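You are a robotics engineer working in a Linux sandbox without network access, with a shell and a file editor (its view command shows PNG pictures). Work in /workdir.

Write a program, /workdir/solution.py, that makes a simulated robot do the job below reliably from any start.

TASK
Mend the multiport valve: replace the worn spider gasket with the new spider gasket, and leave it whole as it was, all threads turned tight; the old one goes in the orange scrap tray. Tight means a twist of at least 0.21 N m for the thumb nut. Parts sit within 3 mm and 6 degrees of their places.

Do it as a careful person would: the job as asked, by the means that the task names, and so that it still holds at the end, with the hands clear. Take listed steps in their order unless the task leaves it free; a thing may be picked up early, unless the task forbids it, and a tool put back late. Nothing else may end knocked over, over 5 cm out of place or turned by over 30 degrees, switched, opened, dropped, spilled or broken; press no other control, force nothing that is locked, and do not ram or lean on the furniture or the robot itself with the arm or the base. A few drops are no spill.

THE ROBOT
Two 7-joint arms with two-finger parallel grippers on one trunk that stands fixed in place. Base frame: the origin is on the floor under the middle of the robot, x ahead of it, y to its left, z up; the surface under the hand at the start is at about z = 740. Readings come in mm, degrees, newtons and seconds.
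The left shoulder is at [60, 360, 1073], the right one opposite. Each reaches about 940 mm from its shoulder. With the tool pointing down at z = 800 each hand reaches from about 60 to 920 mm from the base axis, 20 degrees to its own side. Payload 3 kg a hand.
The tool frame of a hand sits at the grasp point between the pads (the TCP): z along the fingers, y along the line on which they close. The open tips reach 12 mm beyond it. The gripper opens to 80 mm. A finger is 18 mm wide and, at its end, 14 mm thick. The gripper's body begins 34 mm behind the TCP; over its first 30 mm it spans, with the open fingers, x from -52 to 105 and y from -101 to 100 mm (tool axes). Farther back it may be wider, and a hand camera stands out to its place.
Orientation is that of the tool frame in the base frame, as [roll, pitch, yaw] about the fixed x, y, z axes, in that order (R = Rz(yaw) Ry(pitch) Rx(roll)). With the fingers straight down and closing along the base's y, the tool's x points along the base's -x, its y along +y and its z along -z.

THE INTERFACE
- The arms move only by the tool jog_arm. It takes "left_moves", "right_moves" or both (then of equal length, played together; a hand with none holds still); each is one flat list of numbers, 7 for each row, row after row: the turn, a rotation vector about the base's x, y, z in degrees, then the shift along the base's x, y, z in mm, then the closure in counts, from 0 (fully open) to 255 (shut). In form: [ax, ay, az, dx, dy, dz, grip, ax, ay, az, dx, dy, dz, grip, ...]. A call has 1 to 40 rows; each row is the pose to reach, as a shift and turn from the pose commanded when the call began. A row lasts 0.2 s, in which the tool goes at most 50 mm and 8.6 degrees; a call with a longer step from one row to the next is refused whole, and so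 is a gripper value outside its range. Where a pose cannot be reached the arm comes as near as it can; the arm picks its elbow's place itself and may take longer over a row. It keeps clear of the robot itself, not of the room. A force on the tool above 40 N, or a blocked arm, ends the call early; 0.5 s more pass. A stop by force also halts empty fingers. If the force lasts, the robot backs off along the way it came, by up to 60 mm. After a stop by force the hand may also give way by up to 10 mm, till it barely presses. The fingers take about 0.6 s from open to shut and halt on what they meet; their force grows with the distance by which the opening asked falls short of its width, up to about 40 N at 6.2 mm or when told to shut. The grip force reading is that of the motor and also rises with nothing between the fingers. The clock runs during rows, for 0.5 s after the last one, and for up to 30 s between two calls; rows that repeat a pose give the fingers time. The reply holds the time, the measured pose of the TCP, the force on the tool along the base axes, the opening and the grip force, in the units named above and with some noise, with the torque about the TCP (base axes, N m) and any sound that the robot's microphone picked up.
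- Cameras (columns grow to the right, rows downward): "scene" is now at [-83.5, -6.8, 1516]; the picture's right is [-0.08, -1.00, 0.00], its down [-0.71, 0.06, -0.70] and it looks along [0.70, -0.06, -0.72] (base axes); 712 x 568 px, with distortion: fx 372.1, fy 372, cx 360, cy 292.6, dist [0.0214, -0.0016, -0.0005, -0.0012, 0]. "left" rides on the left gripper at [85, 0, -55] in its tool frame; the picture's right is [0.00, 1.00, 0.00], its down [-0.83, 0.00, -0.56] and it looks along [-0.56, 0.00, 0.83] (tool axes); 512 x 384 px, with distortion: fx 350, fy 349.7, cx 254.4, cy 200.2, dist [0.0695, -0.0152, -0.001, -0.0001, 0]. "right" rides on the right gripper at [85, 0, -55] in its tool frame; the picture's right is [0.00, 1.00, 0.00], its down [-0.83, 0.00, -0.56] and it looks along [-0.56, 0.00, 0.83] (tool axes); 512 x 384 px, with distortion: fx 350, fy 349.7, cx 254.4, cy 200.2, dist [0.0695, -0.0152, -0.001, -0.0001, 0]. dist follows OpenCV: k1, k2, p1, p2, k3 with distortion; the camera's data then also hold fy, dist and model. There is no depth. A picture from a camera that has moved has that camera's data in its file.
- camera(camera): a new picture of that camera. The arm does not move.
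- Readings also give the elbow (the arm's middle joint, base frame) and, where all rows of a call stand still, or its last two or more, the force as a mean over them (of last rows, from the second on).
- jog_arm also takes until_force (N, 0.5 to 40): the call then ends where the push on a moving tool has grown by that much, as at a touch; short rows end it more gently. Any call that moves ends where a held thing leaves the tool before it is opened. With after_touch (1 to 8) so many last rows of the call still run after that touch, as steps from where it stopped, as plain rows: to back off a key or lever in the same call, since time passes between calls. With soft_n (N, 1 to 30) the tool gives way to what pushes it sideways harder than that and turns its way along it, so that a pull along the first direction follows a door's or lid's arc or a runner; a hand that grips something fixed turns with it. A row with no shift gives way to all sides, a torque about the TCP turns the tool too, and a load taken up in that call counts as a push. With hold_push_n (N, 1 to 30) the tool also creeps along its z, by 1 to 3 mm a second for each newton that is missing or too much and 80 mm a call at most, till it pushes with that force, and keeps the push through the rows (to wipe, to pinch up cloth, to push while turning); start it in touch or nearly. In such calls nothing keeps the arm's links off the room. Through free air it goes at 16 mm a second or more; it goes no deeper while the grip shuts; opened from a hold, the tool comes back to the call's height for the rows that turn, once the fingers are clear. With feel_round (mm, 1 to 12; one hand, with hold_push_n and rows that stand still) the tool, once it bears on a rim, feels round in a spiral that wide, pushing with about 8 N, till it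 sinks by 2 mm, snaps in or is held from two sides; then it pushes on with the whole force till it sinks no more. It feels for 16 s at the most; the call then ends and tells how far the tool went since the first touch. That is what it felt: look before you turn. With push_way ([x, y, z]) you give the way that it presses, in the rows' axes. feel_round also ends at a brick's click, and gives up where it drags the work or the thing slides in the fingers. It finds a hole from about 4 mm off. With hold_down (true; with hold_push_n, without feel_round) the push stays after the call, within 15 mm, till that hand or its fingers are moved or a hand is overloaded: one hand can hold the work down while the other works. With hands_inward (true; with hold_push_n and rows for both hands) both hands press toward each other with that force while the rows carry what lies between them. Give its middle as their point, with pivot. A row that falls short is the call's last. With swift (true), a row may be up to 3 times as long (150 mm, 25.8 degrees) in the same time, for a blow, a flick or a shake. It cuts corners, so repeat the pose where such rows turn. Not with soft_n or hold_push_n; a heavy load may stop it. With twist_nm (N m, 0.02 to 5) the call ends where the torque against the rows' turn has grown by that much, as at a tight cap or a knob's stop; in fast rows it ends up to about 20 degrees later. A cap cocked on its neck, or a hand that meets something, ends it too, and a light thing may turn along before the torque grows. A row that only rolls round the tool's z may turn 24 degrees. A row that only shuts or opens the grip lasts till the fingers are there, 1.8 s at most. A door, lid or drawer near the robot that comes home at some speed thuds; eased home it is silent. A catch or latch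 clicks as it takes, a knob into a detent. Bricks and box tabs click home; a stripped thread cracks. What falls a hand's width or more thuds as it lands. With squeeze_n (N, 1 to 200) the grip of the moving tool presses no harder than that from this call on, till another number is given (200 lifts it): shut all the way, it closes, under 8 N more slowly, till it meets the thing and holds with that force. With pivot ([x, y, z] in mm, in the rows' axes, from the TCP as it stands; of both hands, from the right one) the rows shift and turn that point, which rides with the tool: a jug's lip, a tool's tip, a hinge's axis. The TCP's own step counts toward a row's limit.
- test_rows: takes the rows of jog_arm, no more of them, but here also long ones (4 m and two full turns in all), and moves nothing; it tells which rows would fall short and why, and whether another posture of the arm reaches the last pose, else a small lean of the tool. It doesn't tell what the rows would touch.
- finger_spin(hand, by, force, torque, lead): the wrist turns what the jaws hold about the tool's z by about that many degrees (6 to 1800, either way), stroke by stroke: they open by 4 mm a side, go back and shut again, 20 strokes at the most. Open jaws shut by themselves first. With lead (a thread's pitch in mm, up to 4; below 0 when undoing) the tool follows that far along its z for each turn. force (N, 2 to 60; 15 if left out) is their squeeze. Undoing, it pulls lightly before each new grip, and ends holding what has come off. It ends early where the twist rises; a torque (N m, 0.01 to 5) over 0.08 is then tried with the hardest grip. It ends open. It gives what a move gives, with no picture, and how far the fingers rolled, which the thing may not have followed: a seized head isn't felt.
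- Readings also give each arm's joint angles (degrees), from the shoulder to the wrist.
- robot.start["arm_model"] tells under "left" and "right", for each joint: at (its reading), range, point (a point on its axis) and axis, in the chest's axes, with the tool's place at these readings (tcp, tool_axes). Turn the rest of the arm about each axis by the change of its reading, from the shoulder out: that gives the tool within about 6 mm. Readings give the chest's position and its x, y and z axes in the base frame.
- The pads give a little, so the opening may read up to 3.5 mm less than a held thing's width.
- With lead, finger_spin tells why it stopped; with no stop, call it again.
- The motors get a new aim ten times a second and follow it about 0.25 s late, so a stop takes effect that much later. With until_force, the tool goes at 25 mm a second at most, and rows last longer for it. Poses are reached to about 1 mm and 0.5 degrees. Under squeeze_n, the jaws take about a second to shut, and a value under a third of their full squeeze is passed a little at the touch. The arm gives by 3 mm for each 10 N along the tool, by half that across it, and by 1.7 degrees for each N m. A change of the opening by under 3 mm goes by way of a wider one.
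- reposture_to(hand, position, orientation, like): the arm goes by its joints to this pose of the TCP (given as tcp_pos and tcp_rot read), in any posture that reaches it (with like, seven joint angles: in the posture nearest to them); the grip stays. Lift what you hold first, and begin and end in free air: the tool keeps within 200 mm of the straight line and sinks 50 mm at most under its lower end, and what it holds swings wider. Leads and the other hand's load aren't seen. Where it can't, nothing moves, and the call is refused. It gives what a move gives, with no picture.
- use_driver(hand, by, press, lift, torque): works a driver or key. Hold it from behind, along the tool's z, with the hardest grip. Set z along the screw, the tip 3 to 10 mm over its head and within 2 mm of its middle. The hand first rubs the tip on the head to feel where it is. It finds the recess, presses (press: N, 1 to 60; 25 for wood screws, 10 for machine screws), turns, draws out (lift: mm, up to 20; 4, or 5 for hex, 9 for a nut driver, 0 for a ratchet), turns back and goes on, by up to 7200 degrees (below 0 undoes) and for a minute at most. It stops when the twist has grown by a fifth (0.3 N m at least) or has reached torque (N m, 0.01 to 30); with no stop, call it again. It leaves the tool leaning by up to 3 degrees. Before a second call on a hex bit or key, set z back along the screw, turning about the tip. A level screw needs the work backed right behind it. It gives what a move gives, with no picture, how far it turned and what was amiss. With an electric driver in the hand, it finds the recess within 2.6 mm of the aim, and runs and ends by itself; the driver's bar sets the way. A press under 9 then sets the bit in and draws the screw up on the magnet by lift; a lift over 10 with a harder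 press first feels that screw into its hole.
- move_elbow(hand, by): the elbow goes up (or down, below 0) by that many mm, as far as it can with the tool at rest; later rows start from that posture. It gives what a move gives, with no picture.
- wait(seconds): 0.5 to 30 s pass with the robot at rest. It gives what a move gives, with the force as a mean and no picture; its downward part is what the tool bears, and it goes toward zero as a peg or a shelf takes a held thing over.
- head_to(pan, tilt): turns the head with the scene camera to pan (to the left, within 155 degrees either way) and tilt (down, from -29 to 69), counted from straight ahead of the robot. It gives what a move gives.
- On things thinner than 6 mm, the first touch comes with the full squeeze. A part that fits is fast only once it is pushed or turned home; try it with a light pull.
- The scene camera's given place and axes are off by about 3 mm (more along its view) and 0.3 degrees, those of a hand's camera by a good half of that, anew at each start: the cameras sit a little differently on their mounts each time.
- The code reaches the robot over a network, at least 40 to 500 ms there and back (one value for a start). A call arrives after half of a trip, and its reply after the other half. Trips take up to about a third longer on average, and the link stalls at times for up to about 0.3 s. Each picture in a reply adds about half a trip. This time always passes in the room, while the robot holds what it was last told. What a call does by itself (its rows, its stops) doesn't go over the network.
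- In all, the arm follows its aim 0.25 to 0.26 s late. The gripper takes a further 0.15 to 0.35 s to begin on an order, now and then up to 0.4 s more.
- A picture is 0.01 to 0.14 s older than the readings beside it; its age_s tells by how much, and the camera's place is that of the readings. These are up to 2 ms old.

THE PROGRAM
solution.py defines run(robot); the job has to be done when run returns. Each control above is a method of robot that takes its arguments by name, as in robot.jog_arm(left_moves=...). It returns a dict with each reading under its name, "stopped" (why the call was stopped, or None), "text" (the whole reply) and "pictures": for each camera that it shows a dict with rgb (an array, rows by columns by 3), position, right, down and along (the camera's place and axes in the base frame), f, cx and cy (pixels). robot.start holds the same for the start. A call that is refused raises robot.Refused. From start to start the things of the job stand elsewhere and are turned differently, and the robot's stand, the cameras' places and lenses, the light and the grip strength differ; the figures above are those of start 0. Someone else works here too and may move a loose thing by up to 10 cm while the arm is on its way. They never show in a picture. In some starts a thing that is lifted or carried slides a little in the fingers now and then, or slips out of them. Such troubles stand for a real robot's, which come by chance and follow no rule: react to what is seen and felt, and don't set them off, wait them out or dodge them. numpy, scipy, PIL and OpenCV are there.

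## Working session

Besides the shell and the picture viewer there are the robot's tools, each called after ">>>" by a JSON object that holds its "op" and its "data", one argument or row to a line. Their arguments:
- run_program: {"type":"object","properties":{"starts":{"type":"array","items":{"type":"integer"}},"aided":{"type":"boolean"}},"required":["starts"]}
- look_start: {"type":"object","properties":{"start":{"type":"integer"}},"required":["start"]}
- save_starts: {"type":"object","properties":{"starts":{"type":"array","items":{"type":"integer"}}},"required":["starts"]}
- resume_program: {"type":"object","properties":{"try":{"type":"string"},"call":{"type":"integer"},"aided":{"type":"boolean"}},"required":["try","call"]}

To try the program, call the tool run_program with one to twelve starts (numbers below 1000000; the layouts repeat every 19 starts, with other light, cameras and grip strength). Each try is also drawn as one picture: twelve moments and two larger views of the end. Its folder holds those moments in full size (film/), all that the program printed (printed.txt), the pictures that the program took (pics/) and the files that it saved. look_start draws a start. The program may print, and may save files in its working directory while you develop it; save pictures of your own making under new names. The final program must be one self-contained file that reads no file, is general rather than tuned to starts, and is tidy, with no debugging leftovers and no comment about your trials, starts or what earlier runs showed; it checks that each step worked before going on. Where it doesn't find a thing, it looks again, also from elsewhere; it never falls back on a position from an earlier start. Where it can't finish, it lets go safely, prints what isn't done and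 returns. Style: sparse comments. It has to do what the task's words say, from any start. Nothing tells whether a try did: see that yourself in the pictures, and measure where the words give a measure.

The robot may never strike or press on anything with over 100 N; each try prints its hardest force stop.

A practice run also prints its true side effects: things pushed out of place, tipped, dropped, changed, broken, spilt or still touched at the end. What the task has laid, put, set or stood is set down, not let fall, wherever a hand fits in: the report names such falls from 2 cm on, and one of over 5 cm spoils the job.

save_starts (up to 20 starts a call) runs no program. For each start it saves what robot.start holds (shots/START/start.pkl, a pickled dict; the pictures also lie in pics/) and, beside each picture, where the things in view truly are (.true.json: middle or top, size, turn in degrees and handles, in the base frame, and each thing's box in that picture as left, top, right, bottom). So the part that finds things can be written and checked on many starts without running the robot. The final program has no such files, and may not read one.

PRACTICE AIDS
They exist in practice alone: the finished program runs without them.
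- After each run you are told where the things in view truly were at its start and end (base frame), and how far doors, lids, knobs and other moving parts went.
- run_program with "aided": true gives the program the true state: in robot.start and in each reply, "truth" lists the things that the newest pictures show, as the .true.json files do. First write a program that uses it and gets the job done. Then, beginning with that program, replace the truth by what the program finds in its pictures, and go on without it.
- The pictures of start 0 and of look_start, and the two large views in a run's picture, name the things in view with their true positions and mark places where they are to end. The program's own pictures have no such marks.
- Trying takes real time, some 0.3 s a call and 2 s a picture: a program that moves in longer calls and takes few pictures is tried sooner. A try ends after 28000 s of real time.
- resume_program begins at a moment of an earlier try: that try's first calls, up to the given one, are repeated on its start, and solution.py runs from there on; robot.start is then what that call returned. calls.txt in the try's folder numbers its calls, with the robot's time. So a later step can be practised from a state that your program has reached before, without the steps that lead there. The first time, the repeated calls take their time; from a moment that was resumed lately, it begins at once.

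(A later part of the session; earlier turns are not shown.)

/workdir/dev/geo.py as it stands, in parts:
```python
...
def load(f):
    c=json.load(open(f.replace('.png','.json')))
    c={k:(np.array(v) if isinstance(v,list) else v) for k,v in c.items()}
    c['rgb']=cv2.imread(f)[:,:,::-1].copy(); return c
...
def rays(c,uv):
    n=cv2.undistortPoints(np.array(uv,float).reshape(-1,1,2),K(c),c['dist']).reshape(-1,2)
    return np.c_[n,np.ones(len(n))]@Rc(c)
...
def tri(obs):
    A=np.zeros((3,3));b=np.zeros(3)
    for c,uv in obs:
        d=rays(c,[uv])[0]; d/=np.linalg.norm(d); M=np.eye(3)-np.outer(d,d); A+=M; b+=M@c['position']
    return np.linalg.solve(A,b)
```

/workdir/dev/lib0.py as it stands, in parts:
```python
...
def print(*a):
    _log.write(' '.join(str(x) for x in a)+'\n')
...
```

View /workdir/dev/m.png

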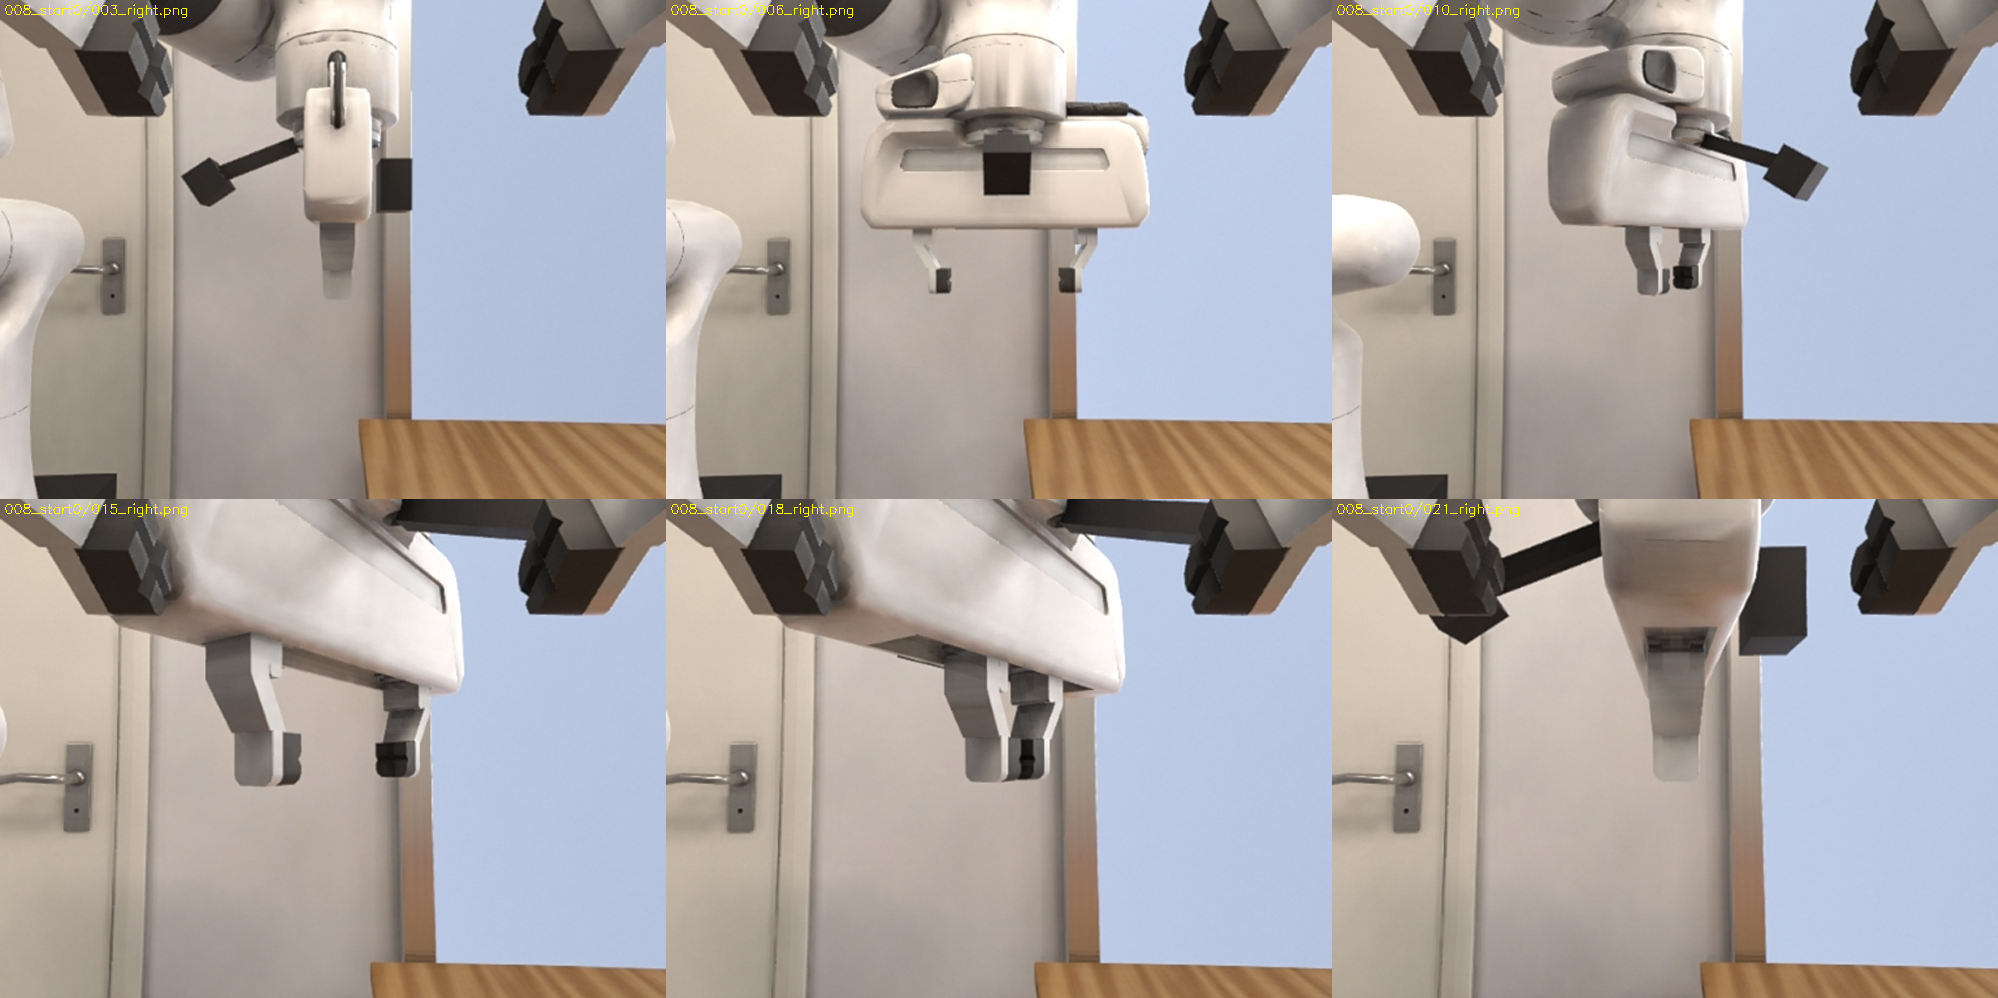

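```bash
cd /workdir/dev; python3 -c "
from geo import *
c=load('../runs/008_start0/pics/003_right.png')
def P(u,v,y):
    uv=(511.5-(u+.5)/1.3,383.5-(v+.5)/1.3); d=rays(c,[uv])[0]; p=c['position']+d*(y-c['position'][1])/d[1]; return (p-[480,150,1050]).round(0)
for n,u,v,y in [('cam',181,176,136),('camlow',207,207,136),('cam',234,189,136),('cam',210,158,136),('box',412,158,130),('box',412,211,130),('hand',305,218,50),('hand',372,218,50),('tip',337,299,100)]: print(n,P(u,v,y))
c=load('../runs/008_start0/pics/006_right.png')
for n,u,v,y in [('h',861-666,210,130),('h',1149-666,210,130),('hb',880-666,228,130),('cam',984-666,194,60),('cam',1030-666,194,60),('wrist',877-666,95,150)]: print(n,P(u,v,y))
d='../runs/007_start0/pics/'
def U(u,v): return (511.5-(u+.5)/1.9,383.5-(v+.5)/1.9)
A,B,C,D,E=[load(d+f'{k}_right.png') for k in (182,186,190,163,165)]
print('stud L',tri([(A,U(117,438)),(B,U(1138-973,568)),(D,U(1207-973,523)),(E,U(127,1243-730))]))
print('stud R',tri([(A,U(877,439)),(B,U(1815-973,571)),(D,U(1730-973,524)),(E,U(868,1243-730))]))
print('pin',tri([(A,U(494,343)),(B,U(1471-973,346)),(C,U(1469-973,1086-730))]))
"
cd ..; python3 - <<'EOF'
import json,glob
for i in range(19):
    for c in ['scene','left','right']:
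        for o in json.load(open(f'shots/{i}/pics/000_{c}.true.json'))['things']:
            if o['name']=='leaflet': print(i,o)
EOF
```

```text
cam [-106.  -14.   68.]
camlow [-89. -14.  47.]
cam [-70. -14.  59.]
cam [-86. -14.  81.]
box [ 53. -20.  79.]
box [ 53. -20.  43.]
hand [ -15. -100.   35.]
hand [  19. -100.   35.]
tip [  1. -50. -13.]
h [-94. -20.  44.]
h [102. -20.  44.]
hb [-82. -20.  32.]
cam [ -9. -90.  48.]
cam [ 16. -90.  48.]
wrist [-88.   0. 129.]
stud L [626.52346542 -38.30706835 849.46108123]
stud R [ 626.64604996 -187.88574081  849.08750206]
pin [ 680.49447734 -112.7972162   805.70156954]
17 {'name': 'leaflet', 'centre': [918.0, -44.0, 873.0], 'size': [420.0, 193.0, 265.0], 'yaw': -87.0, 'tilt': 0, 'foot_top_z': [740.0, 1005.0], 'box': [315, 195, 453, 294]}
17 {'name': 'leaflet', 'centre': [918.0, -44.0, 873.0], 'size': [420.0, 193.0, 265.0], 'yaw': -87.0, 'tilt': 0, 'foot_top_z': [740.0, 1005.0], 'box': [-20, 177, 199, 405]}
17 {'name': 'leaflet', 'centre': [918.0, -44.0, 873.0], 'size': [420.0, 193.0, 265.0], 'yaw': -87.0, 'tilt': 0, 'foot_top_z': [740.0, 1005.0], 'box': [247, 191, 528, 405]}
```

```bash
cd /workdir; cat > dev/e5.py <<'EOF'
import time
def run(robot):
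    t0=time.time()
    p=np.array(robot.start['right_tcp_pos']); 
    def mv(d,n,hold=0,**kw):
        nonlocal p
        d=np.array(d,float); rows=[]
        for i in list(range(1,n+1))+[n]*hold: rows+=[0,0,0]+list(d*i/n)+[0]
        r=robot.jog_arm(right_moves=rows,**kw); p=p+d
        print('mv',d,n,hold,'t',r['time'],'err',(np.array(r['right_tcp_pos'])-p).round(1),r['right_tcp_rot'],r['right_wrist_force'])
        return r
    def w():
        r=robot.wait(seconds=1); print('   wait err',(np.array(r['right_tcp_pos'])-p).round(1),r['right_tcp_rot'],r['right_wrist_force'],r['right_moment'])
    w()
    mv(np.array([700,-300,1000])-p,6); w(); w()
    mv([0,0,-80],2); w()
    mv([100,0,0],4,2); w()
    mv([0,-100,0],3); w()
    for d in ([.5,0,0],[.5,0,0],[-.5,0,0],[0,.5,0],[0,.5,0],[0,-.5,0],[0,0,.5],[0,0,.5],[0,0,-.5],[0,0,-5],[2,2,0],[-2,-2,0]): mv(d,1)
    w()
    mv([-200,0,0],5); w()
    mv([0,0,-30],3); w()
    mv([0,0,30],3); w()
    print(t0,time.time())
EOF
cat dev/lib0.py dev/e5.py > solution.py
```

```text
(no output)
```

>>> {"op": "run_program", "data": {
  "starts": [0,1,3,10,14,18],
  "aided": true
}}

```text
start 0: the program ran to its end; ended at 36 s after 29 calls; force stops 0; side effects: none; picture: runs/009_start0/film.png
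truly, at the start (base frame, mm): new spider gasket middle [660.0, -496.0, 763.0], turned -120.0 degrees; valve cover middle [696.0, -110.0, 851.0], turned -90.0 degrees; valve handle middle [644.0, -110.0, 887.0], turned -90.0 degrees; thumb nut middle [772.0, -110.0, 853.0], turned -90.0 degrees; thumb nut middle [627.0, -35.0, 853.0], turned -90.0 degrees; thumb nut middle [627.0, -185.0, 853.0], turned -90.0 degrees; scrap top [700.0, 290.0, 744.0], turned -90.0 degrees; orange scrap tray middle [700.0, 290.0, 752.0], turned -90.0 degrees; gasket board middle [660.0, -496.0, 750.0], turned -120.0 degrees
truly, at the end (base frame, mm): new spider gasket middle [660.0, -496.0, 763.0], turned -120.0 degrees; valve cover middle [696.0, -110.0, 851.0], turned -90.0 degrees; valve handle middle [644.0, -110.0, 887.0], turned -90.0 degrees; thumb nut middle [772.0, -110.0, 853.0], turned -90.0 degrees; thumb nut middle [627.0, -35.0, 853.0], turned -90.0 degrees; thumb nut middle [627.0, -185.0, 853.0], turned -90.0 degrees; scrap top [700.0, 290.0, 744.0], turned -90.0 degrees; gasket board middle [660.0, -496.0, 750.0], turned -120.0 degrees; orange scrap tray middle [700.0, 290.0, 752.0], turned -90.0 degrees; leaflet middle [966.0, -153.0, 873.0], turned -92.0 degrees

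start 1: the program ran to its end; ended at 39 s after 29 calls; force stops 0; side effects: none; picture: runs/009_start1/film.png
truly, at the start (base frame, mm): new spider gasket middle [686.0, -444.0, 763.0], turned -90.0 degrees; valve cover middle [696.0, -60.0, 851.0], turned -90.0 degrees; valve handle middle [644.0, -60.0, 887.0], turned -90.0 degrees; thumb nut middle [772.0, -60.0, 853.0], turned -90.0 degrees; thumb nut middle [627.0, 15.0, 853.0], turned -90.0 degrees; thumb nut middle [627.0, -136.0, 853.0], turned -90.0 degrees; scrap top [700.0, 340.0, 744.0], turned -90.0 degrees; gasket board middle [686.0, -444.0, 750.0], turned -90.0 degrees; orange scrap tray middle [700.0, 340.0, 752.0], turned -90.0 degrees
truly, at the end (base frame, mm): new spider gasket middle [686.0, -444.0, 763.0], turned -90.0 degrees; valve cover middle [696.0, -60.0, 851.0], turned -90.0 degrees; valve handle middle [644.0, -60.0, 887.0], turned -90.0 degrees; thumb nut middle [772.0, -60.0, 853.0], turned -90.0 degrees; thumb nut middle [627.0, 15.0, 853.0], turned -90.0 degrees; thumb nut middle [627.0, -136.0, 853.0], turned -90.0 degrees; scrap top [700.0, 340.0, 744.0], turned -90.0 degrees; gasket board middle [686.0, -444.0, 750.0], turned -90.0 degrees; orange scrap tray middle [700.0, 340.0, 752.0], turned -90.0 degrees

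start 3: the program ran to its end; ended at 40 s after 29 calls; force stops 0; side effects: none; picture: runs/009_start3/film.png
truly, at the start (base frame, mm): new spider gasket middle [662.0, -486.0, 763.0], turned -82.0 degrees; valve cover middle [696.0, -110.0, 851.0], turned -90.0 degrees; valve handle middle [644.0, -110.0, 887.0], turned -90.0 degrees; thumb nut middle [772.0, -110.0, 853.0], turned -90.0 degrees; thumb nut middle [627.0, -35.0, 853.0], turned -90.0 degrees; thumb nut middle [627.0, -185.0, 853.0], turned -90.0 degrees; scrap top [700.0, 290.0, 744.0], turned -90.0 degrees; orange scrap tray middle [700.0, 290.0, 752.0], turned -90.0 degrees; gasket board middle [661.0, -486.0, 750.0], turned -82.0 degrees
truly, at the end (base frame, mm): new spider gasket middle [662.0, -486.0, 763.0], turned -82.0 degrees; valve cover middle [696.0, -110.0, 851.0], turned -90.0 degrees; valve handle middle [644.0, -110.0, 887.0], turned -90.0 degrees; thumb nut middle [772.0, -110.0, 853.0], turned -90.0 degrees; thumb nut middle [627.0, -35.0, 853.0], turned -90.0 degrees; thumb nut middle [627.0, -185.0, 853.0], turned -90.0 degrees; scrap top [700.0, 290.0, 744.0], turned -90.0 degrees; gasket board middle [661.0, -486.0, 750.0], turned -82.0 degrees; orange scrap tray middle [700.0, 290.0, 752.0], turned -90.0 degrees

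start 10: the program ran to its end; ended at 38 s after 29 calls; force stops 0; side effects: none; picture: runs/009_start10/film.png
truly, at the start (base frame, mm): new spider gasket middle [744.0, -554.0, 763.0], turned -77.0 degrees; valve cover middle [696.0, -110.0, 851.0], turned -90.0 degrees; valve handle middle [644.0, -110.0, 887.0], turned -90.0 degrees; thumb nut middle [772.0, -110.0, 853.0], turned -90.0 degrees; thumb nut middle [627.0, -35.0, 853.0], turned -90.0 degrees; thumb nut middle [627.0, -185.0, 853.0], turned -90.0 degrees; scrap top [700.0, 290.0, 744.0], turned -90.0 degrees; gasket board middle [743.0, -555.0, 750.0], turned -77.0 degrees
truly, at the end (base frame, mm): new spider gasket middle [744.0, -554.0, 763.0], turned -77.0 degrees; valve cover middle [696.0, -110.0, 851.0], turned -90.0 degrees; valve handle middle [644.0, -110.0, 887.0], turned -90.0 degrees; thumb nut middle [772.0, -110.0, 853.0], turned -90.0 degrees; thumb nut middle [627.0, -35.0, 853.0], turned -90.0 degrees; thumb nut middle [627.0, -185.0, 853.0], turned -90.0 degrees; scrap top [700.0, 290.0, 744.0], turned -90.0 degrees; gasket board middle [743.0, -555.0, 750.0], turned -77.0 degrees

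start 14: the program ran to its end; ended at 35 s after 29 calls; force stops 0; side effects: none; picture: runs/009_start14/film.png
truly, at the start (base frame, mm): new spider gasket middle [781.0, -551.0, 763.0], turned -54.0 degrees; valve cover middle [696.0, -160.0, 851.0], turned -90.0 degrees; valve handle middle [644.0, -160.0, 887.0], turned -90.0 degrees; thumb nut middle [772.0, -160.0, 853.0], turned -90.0 degrees; thumb nut middle [627.0, -85.0, 853.0], turned -90.0 degrees; thumb nut middle [627.0, -235.0, 853.0], turned -90.0 degrees; scrap top [700.0, 240.0, 744.0], turned -90.0 degrees; orange scrap tray middle [700.0, 240.0, 752.0], turned -90.0 degrees
truly, at the end (base frame, mm): new spider gasket middle [781.0, -551.0, 763.0], turned -54.0 degrees; valve cover middle [696.0, -160.0, 851.0], turned -90.0 degrees; valve handle middle [644.0, -160.0, 887.0], turned -90.0 degrees; thumb nut middle [772.0, -160.0, 853.0], turned -90.0 degrees; thumb nut middle [627.0, -85.0, 853.0], turned -90.0 degrees; thumb nut middle [627.0, -235.0, 853.0], turned -90.0 degrees; scrap top [700.0, 240.0, 744.0], turned -90.0 degrees; gasket board middle [781.0, -551.0, 750.0], turned -54.0 degrees; orange scrap tray middle [700.0, 240.0, 752.0], turned -90.0 degrees

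start 18: the program ran to its end; ended at 41 s after 29 calls; force stops 0; side effects: none; picture: runs/009_start18/film.png
truly, at the start (base frame, mm): new spider gasket middle [663.0, -371.0, 763.0], turned -82.0 degrees; valve cover middle [696.0, -60.0, 851.0], turned -90.0 degrees; valve handle middle [644.0, -60.0, 887.0], turned -90.0 degrees; thumb nut middle [772.0, -60.0, 853.0], turned -90.0 degrees; thumb nut middle [627.0, 15.0, 853.0], turned -90.0 degrees; thumb nut middle [627.0, -136.0, 853.0], turned -90.0 degrees; scrap top [700.0, 340.0, 744.0], turned -90.0 degrees; orange scrap tray middle [700.0, 340.0, 752.0], turned -90.0 degrees; gasket board middle [662.0, -371.0, 750.0], turned -82.0 degrees
truly, at the end (base frame, mm): new spider gasket middle [663.0, -371.0, 763.0], turned -82.0 degrees; valve cover middle [696.0, -60.0, 851.0], turned -90.0 degrees; valve handle middle [644.0, -60.0, 887.0], turned -90.0 degrees; thumb nut middle [772.0, -60.0, 853.0], turned -90.0 degrees; thumb nut middle [627.0, 15.0, 853.0], turned -90.0 degrees; thumb nut middle [627.0, -136.0, 853.0], turned -90.0 degrees; scrap top [700.0, 340.0, 744.0], turned -90.0 degrees; gasket board middle [662.0, -371.0, 750.0], turned -82.0 degrees; orange scrap tray middle [700.0, 340.0, 752.0], turned -90.0 degrees
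```

```bash
cd /workdir; for d in $(ls -d runs/* | tail -6); do tail -1 $d/log.txt; done; cat $(ls -d runs/* | tail -1)/log.txt
```

```text
1797880555.7765272 1797880599.5063832
1797880596.907819 1797880624.1574247
1797880599.5350447 1797880627.6525307
1797880554.1910293 1797880595.5787756
1797880555.94255 1797880600.8453705
1797880555.786134 1797880600.2070932
   wait err [0. 0. 0.] [180.0, 0.0, 180.0] [-0.2, 0.0, -0.3] [0.03, 0.0, -0.02]
mv [ 189.8   63.3 -121.1] 6 0 t 3.6 err [-0.4  0.5 -0.3] [-180.0, -0.2, 180.0] [0.3, -0.3, 1.0]
   wait err [-0.2  0.5 -0.6] [-180.0, 0.0, 180.0] [-0.4, -0.7, -0.1] [0.03, -0.02, 0.0]
   wait err [-0.2  0.5 -0.6] [-180.0, 0.0, 180.0] [-0.4, -0.2, -0.1] [0.03, 0.0, -0.02]
mv [  0.   0. -80.] 2 0 t 8.2 err [ 0.   0.1 -0.3] [-180.0, 0.0, 180.0] [-0.6, -0.1, 1.0]
   wait err [ 0.  -0.1 -0.8] [-180.0, 0.0, 180.0] [0.0, 0.3, -0.6] [-0.01, -0.03, -0.02]
mv [100.   0.   0.] 4 2 t 11.9 err [-0.1  0.4  0. ] [-180.0, 0.0, 180.0] [-0.5, -0.5, -0.4]
   wait err [-0.2  0.5  0. ] [-180.0, 0.0, 180.0] [-0.8, -0.9, 0.1] [0.04, -0.01, 0.04]
mv [   0. -100.    0.] 3 0 t 15.0 err [-1.   1.2  0. ] [179.8, 0.0, -179.9] [0.1, 0.7, 0.4]
   wait err [-1.1  0.5  0. ] [180.0, 0.0, 180.0] [0.7, -0.6, -0.1] [-0.01, -0.01, -0.01]
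mv [0.5 0.  0. ] 1 0 t 17.7 err [-0.6  0.3  0.1] [180.0, 0.0, 180.0] [0.8, -0.1, -0.2]
mv [0.5 0.  0. ] 1 0 t 18.7 err [-0.1  0.1 -0.1] [180.0, 0.0, 180.0] [-0.2, 0.4, 0.2]
mv [-0.5  0.   0. ] 1 0 t 19.6 err [-0.9  0.2  0. ] [180.0, 0.0, 180.0] [0.7, 0.4, 0.8]
mv [0.  0.5 0. ] 1 0 t 20.6 err [-0.5  0.7  0. ] [180.0, 0.0, 180.0] [1.3, -0.1, -0.4]
mv [0.  0.5 0. ] 1 0 t 21.5 err [-0.5  0.  -0.1] [180.0, 0.0, 180.0] [0.4, 0.2, -0.3]
mv [ 0.  -0.5  0. ] 1 0 t 22.4 err [-0.5  0.6 -0.1] [180.0, 0.0, 180.0] [0.4, -0.2, 0.0]
mv [0.  0.  0.5] 1 0 t 23.4 err [-0.5  0.6 -0.6] [180.0, 0.0, 180.0] [0.5, 0.1, 0.0]
mv [0.  0.  0.5] 1 0 t 24.4 err [-0.4 -0.4  0. ] [180.0, 0.0, 180.0] [1.2, -0.1, 0.2]
mv [ 0.   0.  -0.5] 1 0 t 25.3 err [-0.4 -0.4 -0.4] [180.0, 0.0, 180.0] [-0.1, 0.2, 0.5]
mv [ 0.  0. -5.] 1 0 t 26.3 err [ 0.3 -0.4  0. ] [180.0, 0.0, 180.0] [-0.3, -1.2, 0.1]
mv [2. 2. 0.] 1 0 t 27.2 err [ 0.1  0.1 -0.1] [180.0, 0.0, 180.0] [0.1, 0.2, 0.0]
mv [-2. -2.  0.] 1 0 t 28.2 err [ 0.1 -0.2 -0.2] [180.0, 0.0, 180.0] [0.6, -0.3, -0.4]
   wait err [ 0.1  0.  -0.3] [180.0, 0.0, 180.0] [0.2, -0.1, -0.1] [0.01, 0.01, 0.02]
mv [-200.    0.    0.] 5 0 t 31.8 err [ 0.4 -0.2 -0.1] [-180.0, 0.2, 180.0] [-0.3, 0.2, 0.1]
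   wait err [0.6 0.2 0.4] [180.0, 0.0, -180.0] [0.2, 0.0, 0.9] [0.0, -0.04, 0.02]
mv [  0.   0. -30.] 3 0 t 34.9 err [0.5 0.2 0.1] [180.0, 0.0, -180.0] [-0.4, -1.0, 0.4]
   wait err [0.4 0.2 0.2] [180.0, 0.0, -180.0] [0.8, -0.3, 0.7] [0.02, -0.02, 0.02]
mv [ 0.  0. 30.] 3 0 t 38.0 err [-0.1  0.2  0. ] [180.0, 0.1, -180.0] [0.4, 0.3, -0.1]
   wait err [ 0.   0.1 -0.2] [180.0, 0.0, -180.0] [-0.3, -0.7, 0.4] [-0.04, -0.02, -0.04]
1797880555.786134 1797880600.2070932
```

```bash
cd /workdir; cat > dev/lib1.py <<'EOF'
import numpy as np, cv2, pickle
from scipy.spatial.transform import Rotation as Rot
_log=open('log.txt','w',buffering=1)
def log(*a): _log.write(' '.join(str(x) for x in a)+'\n')
def rpy(r): return Rot.from_euler('xyz', r, degrees=True)
def down(yaw=0, pitch=0):
    return Rot.from_euler('z', yaw, degrees=True)*Rot.from_euler('y', -pitch, degrees=True)*rpy([180,0,180])
def pol(r,a): return np.array([r*np.cos(np.radians(a)),r*np.sin(np.radians(a)),0.])
class Arm:
    def __init__(s, robot, side):
        s.r=robot; s.side=side; s.last=robot.start; s.sg=-1 if side=='right' else 1
        s.grip=255 if robot.start[side+'_grasp_force']>5 else 255*(1-robot.start[side+'_grip_width']/80)
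        s.grip=float(np.clip(s.grip,0,255))
        s.p=s.pos; s.R=rpy(robot.start[side+'_tcp_rot'])
        x=s.R.apply([0,1,0]); y=np.degrees(np.arctan2(x[1],x[0]))-90
        want=s.az()+s.sg*s.last[side+'_joint angles'][6]
        s.yaw=y+360*round((want-y)/360); z=s.R.apply([0,0,1]); s.lean=np.degrees(np.arcsin(z@pol(1,s.yaw)))
    def az(s,p=None):
        p=s.p if p is None else p
        return np.degrees(np.arctan2(p[1]-s.sg*360,p[0]-60))
    @property
    def pos(s): return np.array(s.last[s.side+'_tcp_pos'],float)
    @property
    def F(s): return np.array(s.last[s.side+'_wrist_force'],float)
    @property
    def M(s): return np.array(s.last[s.side+'_moment'],float)
    def note(s, rep, tag=''):
        s.last=rep; d=s.side
        log(d[0],tag,'t',rep['time'],'p',rep[d+'_tcp_pos'],'r',rep[d+'_tcp_rot'],'F',rep[d+'_wrist_force'],'M',rep[d+'_moment'],'w',rep[d+'_grip_width'],'g',rep[d+'_grasp_force'],'j7',rep[d+'_joint angles'][6])
        ex=[l for l in rep['text'].split('\n') if not l.startswith(('left_','right_','time','chest','head pan','stops so far','left joints allow','right joints allow'))]
        if ex: log('     >>',' | '.join(ex)[:200])
    def play(s,poses,tag='go',**kw):
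        flat=[]
        for p,yaw,lean,g in poses:
            rv=[0,0,yaw-s.yaw] if abs(lean-s.lean)<1e-6 and (s.R*down(s.yaw,s.lean).inv()).magnitude()<1e-6 else (down(yaw,lean)*s.R.inv()).as_rotvec(degrees=True)
            flat+=list(rv)+list(p-s.p)+[g]
        rep=s.r.jog_arm(**{s.side+'_moves':[float(x) for x in flat]},**kw)
        s.note(rep,tag)
        p,s.yaw,s.lean,s.grip=poses[-1]; s.p=np.array(p,float); s.R=down(s.yaw,s.lean)
        if rep['stopped'] or 'out of reach' in rep['text'] or 'hold_push_n' in kw or 'soft_n' in kw: s.sync(poses)
        return rep
    def sync(s,poses=None):
        s.p=s.pos; s.R=rpy(s.last[s.side+'_tcp_rot'])
        x=s.R.apply([0,1,0]); y=np.degrees(np.arctan2(x[1],x[0]))-90
        want=s.az()+s.sg*s.last[s.side+'_joint angles'][6]
        s.yaw=y+360*round((want-y)/360); z=s.R.apply([0,0,1]); s.lean=np.degrees(np.arcsin(z@pol(1,s.yaw)))
    def go(s,p=None,yaw=None,lean=None,w=None,step=40,astep=8,hold=0,tag='go',**kw):
        p=s.p if p is None else np.array(p,float); yaw=s.yaw if yaw is None else yaw; lean=s.lean if lean is None else lean
        g=s.grip if w is None else 255*(1-w/80)
        n=max(1,int(np.ceil(max(np.linalg.norm(p-s.p)/step,np.hypot(yaw-s.yaw,lean-s.lean)/astep))))
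        P=[(s.p+(p-s.p)*i/n,s.yaw+(yaw-s.yaw)*i/n,s.lean+(lean-s.lean)*i/n,g) for i in list(range(1,n+1))+[n]*hold]
        for k in range(0,len(P),40):
            rep=s.play(P[k:k+40],tag,**kw)
            if rep['stopped']: break
        return rep
    def rel(s,d,**kw): return s.go(s.p+np.array(d,float),**kw)
    def width(s,w,**kw): return s.go(w=w,tag='grip',**kw)
    def pic(s,*names):
        rep=s.r.camera(camera=s.side)
        for o in rep.get('truth',[]):
            if any(n in o['name'] for n in names): log('   T',o['name'],o['centre'],'yaw',o['yaw'],'tilt',o['tilt'],o['foot_top_z'])
        return rep['pictures'][s.side]
    def look(s, target, dist, yaw=0, pitch=0,names=()):
        R=down(yaw,pitch)
        cam=np.array(target,float)-R.apply([-0.5618,0,0.8273])*dist
        s.go(cam-R.apply([85,0,-55]),yaw,pitch)
        return s.pic(*names)
    def home(s):
        s.go([s.p[0],s.p[1],max(s.p[2],980)],lean=0); s.go([380,s.sg*480,1020],yaw=0)
EOF
cat > dev/e6.py <<'EOF'
def run(robot):
    a=Arm(robot,'right'); b=Arm(robot,'left'); V=np.array([680.,-110,0]); Z=lambda z: np.array([0,0,z*1.])
    a.home()
    g=V+pol(32,144)
    b.go([600,100,1000],-36,0,w=18); b.go(g+Z(900)); b.go(g+Z(830),step=20); b.pic('worn')
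    b.go(g+Z(812.5),step=3,until_force=4); b.pic()
    b.width(0); b.pic('worn')
    b.rel([0,0,12],step=2,hold=3); b.pic('worn')
    b.go(g+Z(900),step=15); b.pic('worn')
    t=np.array([700,290,0])+pol(32,180)
    b.go(t+Z(900),0); b.go(t+Z(765),step=25); b.pic('worn'); b.rel([0,0,-12],step=2,until_force=3); b.width(18); b.rel([0,0,100]); b.pic('worn')
    b.home()
    a.width(80)
    a.look(V+Z(800),200,0,0); a.look(V+Z(800),160,0,-25); a.look(V+Z(800),160,36,0); robot.camera(camera='scene')
    g=np.array([660,-496,0])+pol(32,186)
    a.rel([0,0,60],lean=0)
    a.go(g+Z(900),6,0,w=18); a.pic('new'); a.go(g+Z(790),step=20); a.go(g+Z(772.5),step=3,until_force=4); a.pic(); a.width(0); a.pic('new')
    a.go(g+Z(900),step=15); a.pic('new')
    g=V+pol(32,216)
    a.go(g+Z(900),36); a.pic('new'); a.go(g+Z(845),step=20); a.pic('new')
    a.go(g+Z(809),step=2,until_force=4); a.pic('new'); a.width(18); a.rel([0,0,80]); a.pic('new')
    a.width(80); a.look(V+Z(800),200,0,0); a.look(V+Z(800),160,0,-25,['new'])
    # rotor
    g=np.array([812,-349,0])
    a.go([a.p[0],a.p[1],940],lean=0); a.go(g+Z(930)-[60,0,0],0,0,w=30); a.pic('rotor'); a.go(g+Z(850),step=20); a.go(g+Z(814),step=3,until_force=4); a.width(0); a.pic('rotor')
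    a.go(g+Z(940),step=15); a.go(V+Z(940)); a.pic('rotor'); a.go(V+Z(910),step=15); a.go(V+Z(876),step=2,until_force=4); a.pic('rotor'); a.width(30); a.go(V+Z(950)); a.pic('rotor','spring')
    g=np.array([639.6,98,0])
    a.go(g+Z(950),w=62); a.pic('cover'); a.go(g+Z(810),step=25); a.go(g+Z(781),step=3,until_force=4); a.width(0); a.pic('cover')
    a.go(g+Z(945),step=15); a.go(V+Z(945)); a.pic('cover'); a.go(V+Z(915),step=10); a.pic('cover','rotor');  a.go(V+Z(864),step=2,until_force=5); a.pic('cover','rotor')
    if a.pos[2]>872: return
    a.width(62); a.go(V+Z(950)); a.pic('cover','rotor')
    g=np.array([572,-401,0])
    a.go(g+Z(950),w=45); a.go(g+Z(800)); a.go(g+Z(771),step=3,until_force=4); a.width(0); a.pic('nut')
    N=V+pol(92,-125)
    a.go(g+Z(930)); a.go(N+Z(930),60); a.go(N+Z(886),step=15); a.pic('nut'); a.go(N+Z(868),step=1,until_force=4); a.pic('nut')
EOF
cat dev/lib1.py dev/e6.py > solution.py
```

```text
(no output)
```

>>> {"op": "resume_program", "data": {
  "try": "007_start0",
  "call": 161,
  "aided": true
}}

```text
start 0: the program ran to its end; ended at 551 s after 98 calls; force stops 0; side effects: mv nut is still touched; picture: runs/010_start0/film.png
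truly, at the start (base frame, mm): new spider gasket middle [660.0, -496.0, 763.0], turned -120.0 degrees; valve cover middle [696.0, -110.0, 851.0], turned -90.0 degrees; valve handle middle [644.0, -110.0, 887.0], turned -90.0 degrees; thumb nut middle [772.0, -110.0, 853.0], turned -90.0 degrees; thumb nut middle [627.0, -35.0, 853.0], turned -90.0 degrees; thumb nut middle [627.0, -185.0, 853.0], turned -90.0 degrees; scrap top [700.0, 290.0, 744.0], turned -90.0 degrees; orange scrap tray middle [700.0, 290.0, 752.0], turned -90.0 degrees; gasket board middle [660.0, -496.0, 750.0], turned -120.0 degrees
truly, at the end (base frame, mm): valve rotor middle [680.0, -110.0, 849.0], turned -93.0 degrees; valve cover middle [697.0, -110.0, 851.0], turned -90.0 degrees; valve handle middle [608.0, -295.0, 752.0], turned -100.0 degrees; thumb nut middle [570.0, -600.0, 757.0], turned -85.0 degrees; thumb nut middle [620.0, -648.0, 757.0], turned -105.0 degrees; thumb nut middle [627.0, -185.0, 860.0], turned 103.0 degrees; worn spider gasket middle [701.0, 290.0, 747.0], turned -54.0 degrees; scrap top [701.0, 290.0, 744.0], turned -90.0 degrees; gasket board middle [660.0, -496.0, 750.0], turned -120.0 degrees; leaflet middle [971.0, -152.0, 873.0], turned -90.0 degrees
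```

```bash
cd /workdir; d=$(ls -d runs/* | tail -1); cat $d/log.txt | cut -c1-150 | grep -v "^. go.*g 0.[012] " | sed 's/r \[[^]]*\]//; s/stopped in row.*changed by.*/touch/' | tail -90;  ls $d/pics/*[te].png | sed 's/.*\///' | tr '\n' ' '; tail -1 $d/calls.txt
```

```text
   T worn spider gasket [681.0, -110.0, 804.0] yaw -90.0 tilt 0 [800.0, 807.0]
l grip t 432.2 p [653.6, -91.1, 812.2]  F [0.1, 1.2, 0.0] M [0.01, -0.02, -0.01] w 6.0 g 40.4 j7 6.6
   T worn spider gasket [681.0, -110.0, 804.0] yaw -90.0 tilt 0 [800.0, 807.0]
l go t 434.9 p [653.9, -91.9, 824.5]  F [-0.5, -0.5, -0.7] M [0.04, 0.02, -0.01] w 6.0 g 40.1 j7 6.5
   T worn spider gasket [681.0, -111.0, 816.0] yaw -90.0 tilt 0 [812.0, 819.0]
l go t 436.9 p [653.3, -91.0, 899.8]  F [0.0, -0.5, 0.0] M [0.01, 0.0, -0.03] w 6.0 g 40.0 j7 6.1
   T worn spider gasket [680.0, -110.0, 891.0] yaw -90.0 tilt 0 [887.0, 894.0]
l go t 439.6 p [667.9, 289.9, 899.8]  F [0.5, -0.6, 0.4] M [0.08, 0.03, 0.01] w 6.0 g 39.5 j7 6.6
l go t 441.5 p [668.4, 290.7, 764.3]  F [0.4, -0.4, 0.4] M [-0.02, 0.02, -0.02] w 6.0 g 39.8 j7 6.9
   T worn spider gasket [701.0, 291.0, 756.0] yaw -54.0 tilt 0 [752.0, 759.0]
l go t 443.4 p [668.5, 289.7, 756.2]  F [-0.2, 0.1, -0.2] M [0.01, -0.01, 0.02] w 6.0 g 40.2 j7 7.0
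     >> touch
l grip t 444.7 p [668.5, 290.0, 756.5]  F [-0.8, -0.1, -0.3] M [-0.05, -0.02, 0.02] w 18.1 g 0.1 j7 6.5
   T worn spider gasket [701.0, 290.0, 747.0] yaw -54.0 tilt 0 [744.0, 751.0]
r grip t 450.8 p [379.8, -479.3, 1020.4]  F [0.3, 0.0, -0.4] M [0.02, 0.01, -0.01] w 80.0 g 0.1 j7 -20.3
   T new spider gasket [660.0, -496.0, 763.0] yaw -120.0 tilt 0 [760.0, 767.0]
r grip t 466.8 p [626.9, -498.6, 772.9]  F [-0.7, 0.3, 0.4] M [-0.03, -0.02, 0.0] w 6.1 g 39.8 j7 -9.7
   T new spider gasket [660.0, -496.0, 764.0] yaw -120.0 tilt 0 [760.0, 767.0]
r go t 469.4 p [627.7, -498.5, 900.7]  F [-0.2, -0.8, -0.2] M [0.04, 0.01, -0.03] w 6.0 g 40.2 j7 -14.1
   T new spider gasket [661.0, -496.0, 891.0] yaw -120.0 tilt 1 [887.0, 896.0]
r go t 472.2 p [654.1, -128.9, 901.1]  F [0.5, -0.4, -0.6] M [0.0, 0.01, 0.0] w 6.0 g 40.0 j7 -2.7
   T new spider gasket [681.0, -110.0, 891.0] yaw -90.0 tilt 1 [887.0, 896.0]
r go t 473.6 p [652.7, -128.9, 844.4]  F [-0.2, 0.6, 0.0] M [-0.01, 0.02, 0.0] w 6.0 g 39.9 j7 -0.8
   T new spider gasket [680.0, -110.0, 835.0] yaw -90.0 tilt 1 [830.0, 840.0]
r go t 477.7 p [653.7, -128.1, 817.3]  F [-0.7, -1.1, 0.9] M [-0.01, -0.02, 0.04] w 6.0 g 39.9 j7 0.1
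     >> touch
   T new spider gasket [681.0, -109.0, 808.0] yaw -90.0 tilt 1 [803.0, 813.0]
r grip t 479.2 p [653.7, -128.1, 817.3]  F [0.1, -0.4, -0.6] M [0.0, 0.02, -0.03] w 17.8 g 0.1 j7 0.1
   T new spider gasket [681.0, -110.0, 804.0] yaw -90.0 tilt 0 [800.0, 807.0]
r grip t 481.6 p [652.9, -127.3, 896.0]  F [0.1, 0.2, 0.4] M [-0.02, -0.02, -0.04] w 80.1 g 0.2 j7 -2.9
   T new spider gasket [681.0, -110.0, 804.0] yaw -90.0 tilt 0 [800.0, 807.0]
   T valve roto yaw -90.0 tilt 0 [740.0, 823.0]
r grip t 496.1 p [811.5, -349.5, 813.8]  F [0.1, -0.3, -0.3] M [0.0, 0.01, -0.03] w 17.2 g 39.9 j7 6.7
   T valve roto yaw -90.0 tilt 0 [740.0, 823.0]
r go t 498.9 p [811.8, -348.9, 939.6]  F [-0.2, -0.1, -1.9] M [0.04, -0.01, 0.0] w 17.2 g 40.3 j7 5.6
r go t 501.1 p [680.2, -109.8, 938.4]  F [-0.1, 0.0, -1.3] M [0.0, 0.0, 0.0] w 17.0 g 39.8 j7 28.9
   T valve roto yaw -93.0 tilt 0 [862.0, 946.0]
r go t 502.3 p [679.1, -109.9, 908.6]  F [-0.1, -0.8, -2.0] M [0.02, 0.01, -0.01] w 17.0 g 40.2 j7 29.5
r go t 506.0 p [680.7, -110.0, 883.4]  F [0.2, -0.4, -1.7] M [-0.03, 0.03, 0.02] w 17.0 g 40.0 j7 29.9
     >> touch
   T valve roto yaw -93.0 tilt 0 [807.0, 891.0]
r grip t 507.5 p [680.8, -110.0, 883.8]  F [0.6, -0.5, 0.0] M [0.02, -0.01, 0.0] w 29.6 g 0.0 j7 29.9
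   T valve roto yaw -93.0 tilt 0 [807.0, 891.0]
   T coil spring [681.0, -110.0, 831.0] yaw -93.0 tilt 0 [819.0, 843.0]
   T valve cove yaw -90.0 tilt 0 [740.0, 787.0]
r grip t 516.9 p [638.5, 97.8, 781.1]  F [-1.3, -0.6, 3.5] M [-0.39, 0.24, -0.03] w 43.8 g 39.6 j7 47.3
   T valve cove yaw -90.0 tilt 0 [740.0, 787.0]
r go t 520.0 p [639.1, 97.9, 945.0]  F [-0.5, 0.1, -1.9] M [0.0, -0.02, 0.0] w 43.8 g 39.9 j7 45.3
r go t 521.9 p [678.3, -110.0, 944.6]  F [1.1, -0.1, -2.1] M [-0.04, 0.0, -0.02] w 43.8 g 40.1 j7 28.5
   T valve cove yaw -90.0 tilt 0 [903.0, 951.0]
r go t 523.3 p [678.7, -109.7, 914.8]  F [-0.3, 0.7, -2.5] M [0.01, -0.02, -0.03] w 43.8 g 40.2 j7 29.2
   T valve roto yaw -93.0 tilt 0 [807.0, 891.0]
   T valve cove yaw -90.0 tilt 0 [874.0, 921.0]
r go t 529.4 p [680.0, -109.7, 869.0]  F [-0.3, 0.1, 0.9] M [-0.05, -0.18, -0.06] w 43.8 g 40.2 j7 30.0
     >> touch
   T valve roto yaw -93.0 tilt 0 [807.0, 891.0]
   T valve cove yaw -90.0 tilt 0 [828.0, 875.0]
r grip t 530.9 p [679.8, -110.7, 868.9]  F [-0.2, -0.5, 0.2] M [0.03, 0.0, 0.03] w 61.9 g 0.0 j7 29.9
   T valve roto yaw -93.0 tilt 0 [807.0, 891.0]
   T valve cove yaw -90.0 tilt 0 [828.0, 875.0]
r grip t 541.8 p [571.4, -401.7, 770.7]  F [0.1, -0.6, 0.6] M [0.01, 0.01, -0.01] w 28.3 g 39.5 j7 1.2
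   T thumb nut [570.0, -600.0, 757.0] yaw -85.0 tilt 0 [740.0, 774.0]
   T thumb nut [620.0, -648.0, 757.0] yaw -105.0 tilt 0 [740.0, 774.0]
   T thumb nut [572.0, -402.0, 757.0] yaw 43.0 tilt 0 [740.0, 774.0]
r go t 543.4 p [572.2, -400.8, 929.3]  F [-0.3, 0.3, -0.1] M [0.03, -0.01, 0.0] w 28.3 g 39.5 j7 -3.4
r go t 545.6 p [626.1, -185.2, 929.7]  F [0.2, -0.2, 0.4] M [0.0, -0.03, 0.02] w 28.3 g 39.9 j7 -35.0
r go t 546.9 p [626.0, -185.8, 884.7]  F [-0.3, 0.7, 0.1] M [0.02, 0.02, 0.01] w 28.3 g 40.0 j7 -33.6
   T thumb nut [570.0, -600.0, 757.0] yaw -85.0 tilt 0 [740.0, 774.0]
   T thumb nut [620.0, -648.0, 757.0] yaw -105.0 tilt 0 [740.0, 774.0]
   T thumb nut [627.0, -185.0, 871.0] yaw 103.0 tilt 0 [854.0, 888.0]
r go t 550.4 p [626.6, -186.4, 874.6]  F [1.5, -0.3, -0.3] M [0.02, 0.02, 0.01] w 28.3 g 40.0 j7 -33.2
     >> touch
   T thumb nut [570.0, -600.0, 757.0] yaw -85.0 tilt 0 [740.0, 774.0]
   T thumb nut [620.0, -648.0, 757.0] yaw -105.0 tilt 0 [740.0, 774.0]
   T thumb nut [627.0, -185.0, 860.0] yaw 103.0 tilt 0 [843.0, 877.0]
192_right.png 198_left.png 200_left.png 202_left.png 204_left.png 207_left.png 210_left.png 214_left.png 219_right.png 221_right.png 223_right.png 224_scene.png 227_right.png 230_right.png 232_right.png 234_right.png 236_right.png 238_right.png 240_right.png 243_right.png 247_right.png 249_right.png 252_right.png 256_right.png 259_right.png 262_right.png 265_right.png 268_right.png 272_right.png 275_right.png 277_right.png 279_right.png 282_right.png 288_right.png 292_right.png 294_right.png 259 550.5 s camera
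```

```bash
cd /workdir; cat > dev/e7.py <<'EOF'
def run(robot):
    a=Arm(robot,'right'); V=np.array([680.,-110,0]); Z=lambda z: np.array([0,0,z*1.])
    N=V+pol(92,-125)
    z=873.8
    a.go(N+Z(z),60,0)
    z-=150/288; a.go(N+Z(z),-90,0,astep=20,hold=3,twist_nm=.15); a.pic('nut')
    a.rel([0,0,2.5],hold=3); a.rel([0,0,-2.5])
    for k in range(7):
        a.width(41); a.go(yaw=205,astep=23); a.width(0)
        z-=290/288; r=a.go(N+Z(z),-85,0,astep=20,twist_nm=.12); a.pic('nut')
        if r['stopped']: break
    log('yaw',a.yaw)
    if a.yaw<-20:
        a.width(41); a.go(yaw=100,astep=23); a.width(0)
    for k in range(30):
        a.go(yaw=a.yaw-2,hold=3); log('yaw',round(a.yaw,1),'Mz',a.M[2])
        if abs(a.M[2])>.45: break
    a.pic('nut')
    a.width(41); a.pic('nut')
    a.go(yaw=120,astep=23); a.width(0)
    for k in range(10):
        a.go(yaw=a.yaw-.5,hold=3); log('yaw',round(a.yaw,1),'Mz',a.M[2])
        if abs(a.M[2])>.45: break
    a.width(41); a.pic('nut')
EOF
cat dev/lib1.py dev/e7.py > solution.py
```

```text
(no output)
```

>>> {"op": "resume_program", "data": {
  "try": "010_start0",
  "call": 259,
  "aided": true
}}

```text
start 0: the program ran to its end; ended at 689 s after 90 calls; force stops 0; side effects: none; picture: runs/011_start0/film.png
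truly, at the start (base frame, mm): new spider gasket middle [660.0, -496.0, 763.0], turned -120.0 degrees; valve cover middle [696.0, -110.0, 851.0], turned -90.0 degrees; valve handle middle [644.0, -110.0, 887.0], turned -90.0 degrees; thumb nut middle [772.0, -110.0, 853.0], turned -90.0 degrees; thumb nut middle [627.0, -35.0, 853.0], turned -90.0 degrees; thumb nut middle [627.0, -185.0, 853.0], turned -90.0 degrees; scrap top [700.0, 290.0, 744.0], turned -90.0 degrees; orange scrap tray middle [700.0, 290.0, 752.0], turned -90.0 degrees; gasket board middle [660.0, -496.0, 750.0], turned -120.0 degrees
truly, at the end (base frame, mm): valve rotor middle [680.0, -110.0, 849.0], turned -90.0 degrees; valve cover middle [697.0, -110.0, 851.0], turned -90.0 degrees; valve handle middle [608.0, -295.0, 752.0], turned -100.0 degrees; thumb nut middle [570.0, -600.0, 757.0], turned -85.0 degrees; thumb nut middle [620.0, -648.0, 757.0], turned -105.0 degrees; thumb nut middle [627.0, -185.0, 853.0], turned 17.0 degrees; worn spider gasket middle [701.0, 290.0, 747.0], turned -54.0 degrees; scrap top [700.0, 290.0, 744.0], turned -90.0 degrees; gasket board middle [660.0, -495.0, 750.0], turned -120.0 degrees; leaflet middle [971.0, -152.0, 873.0], turned -90.0 degrees
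```

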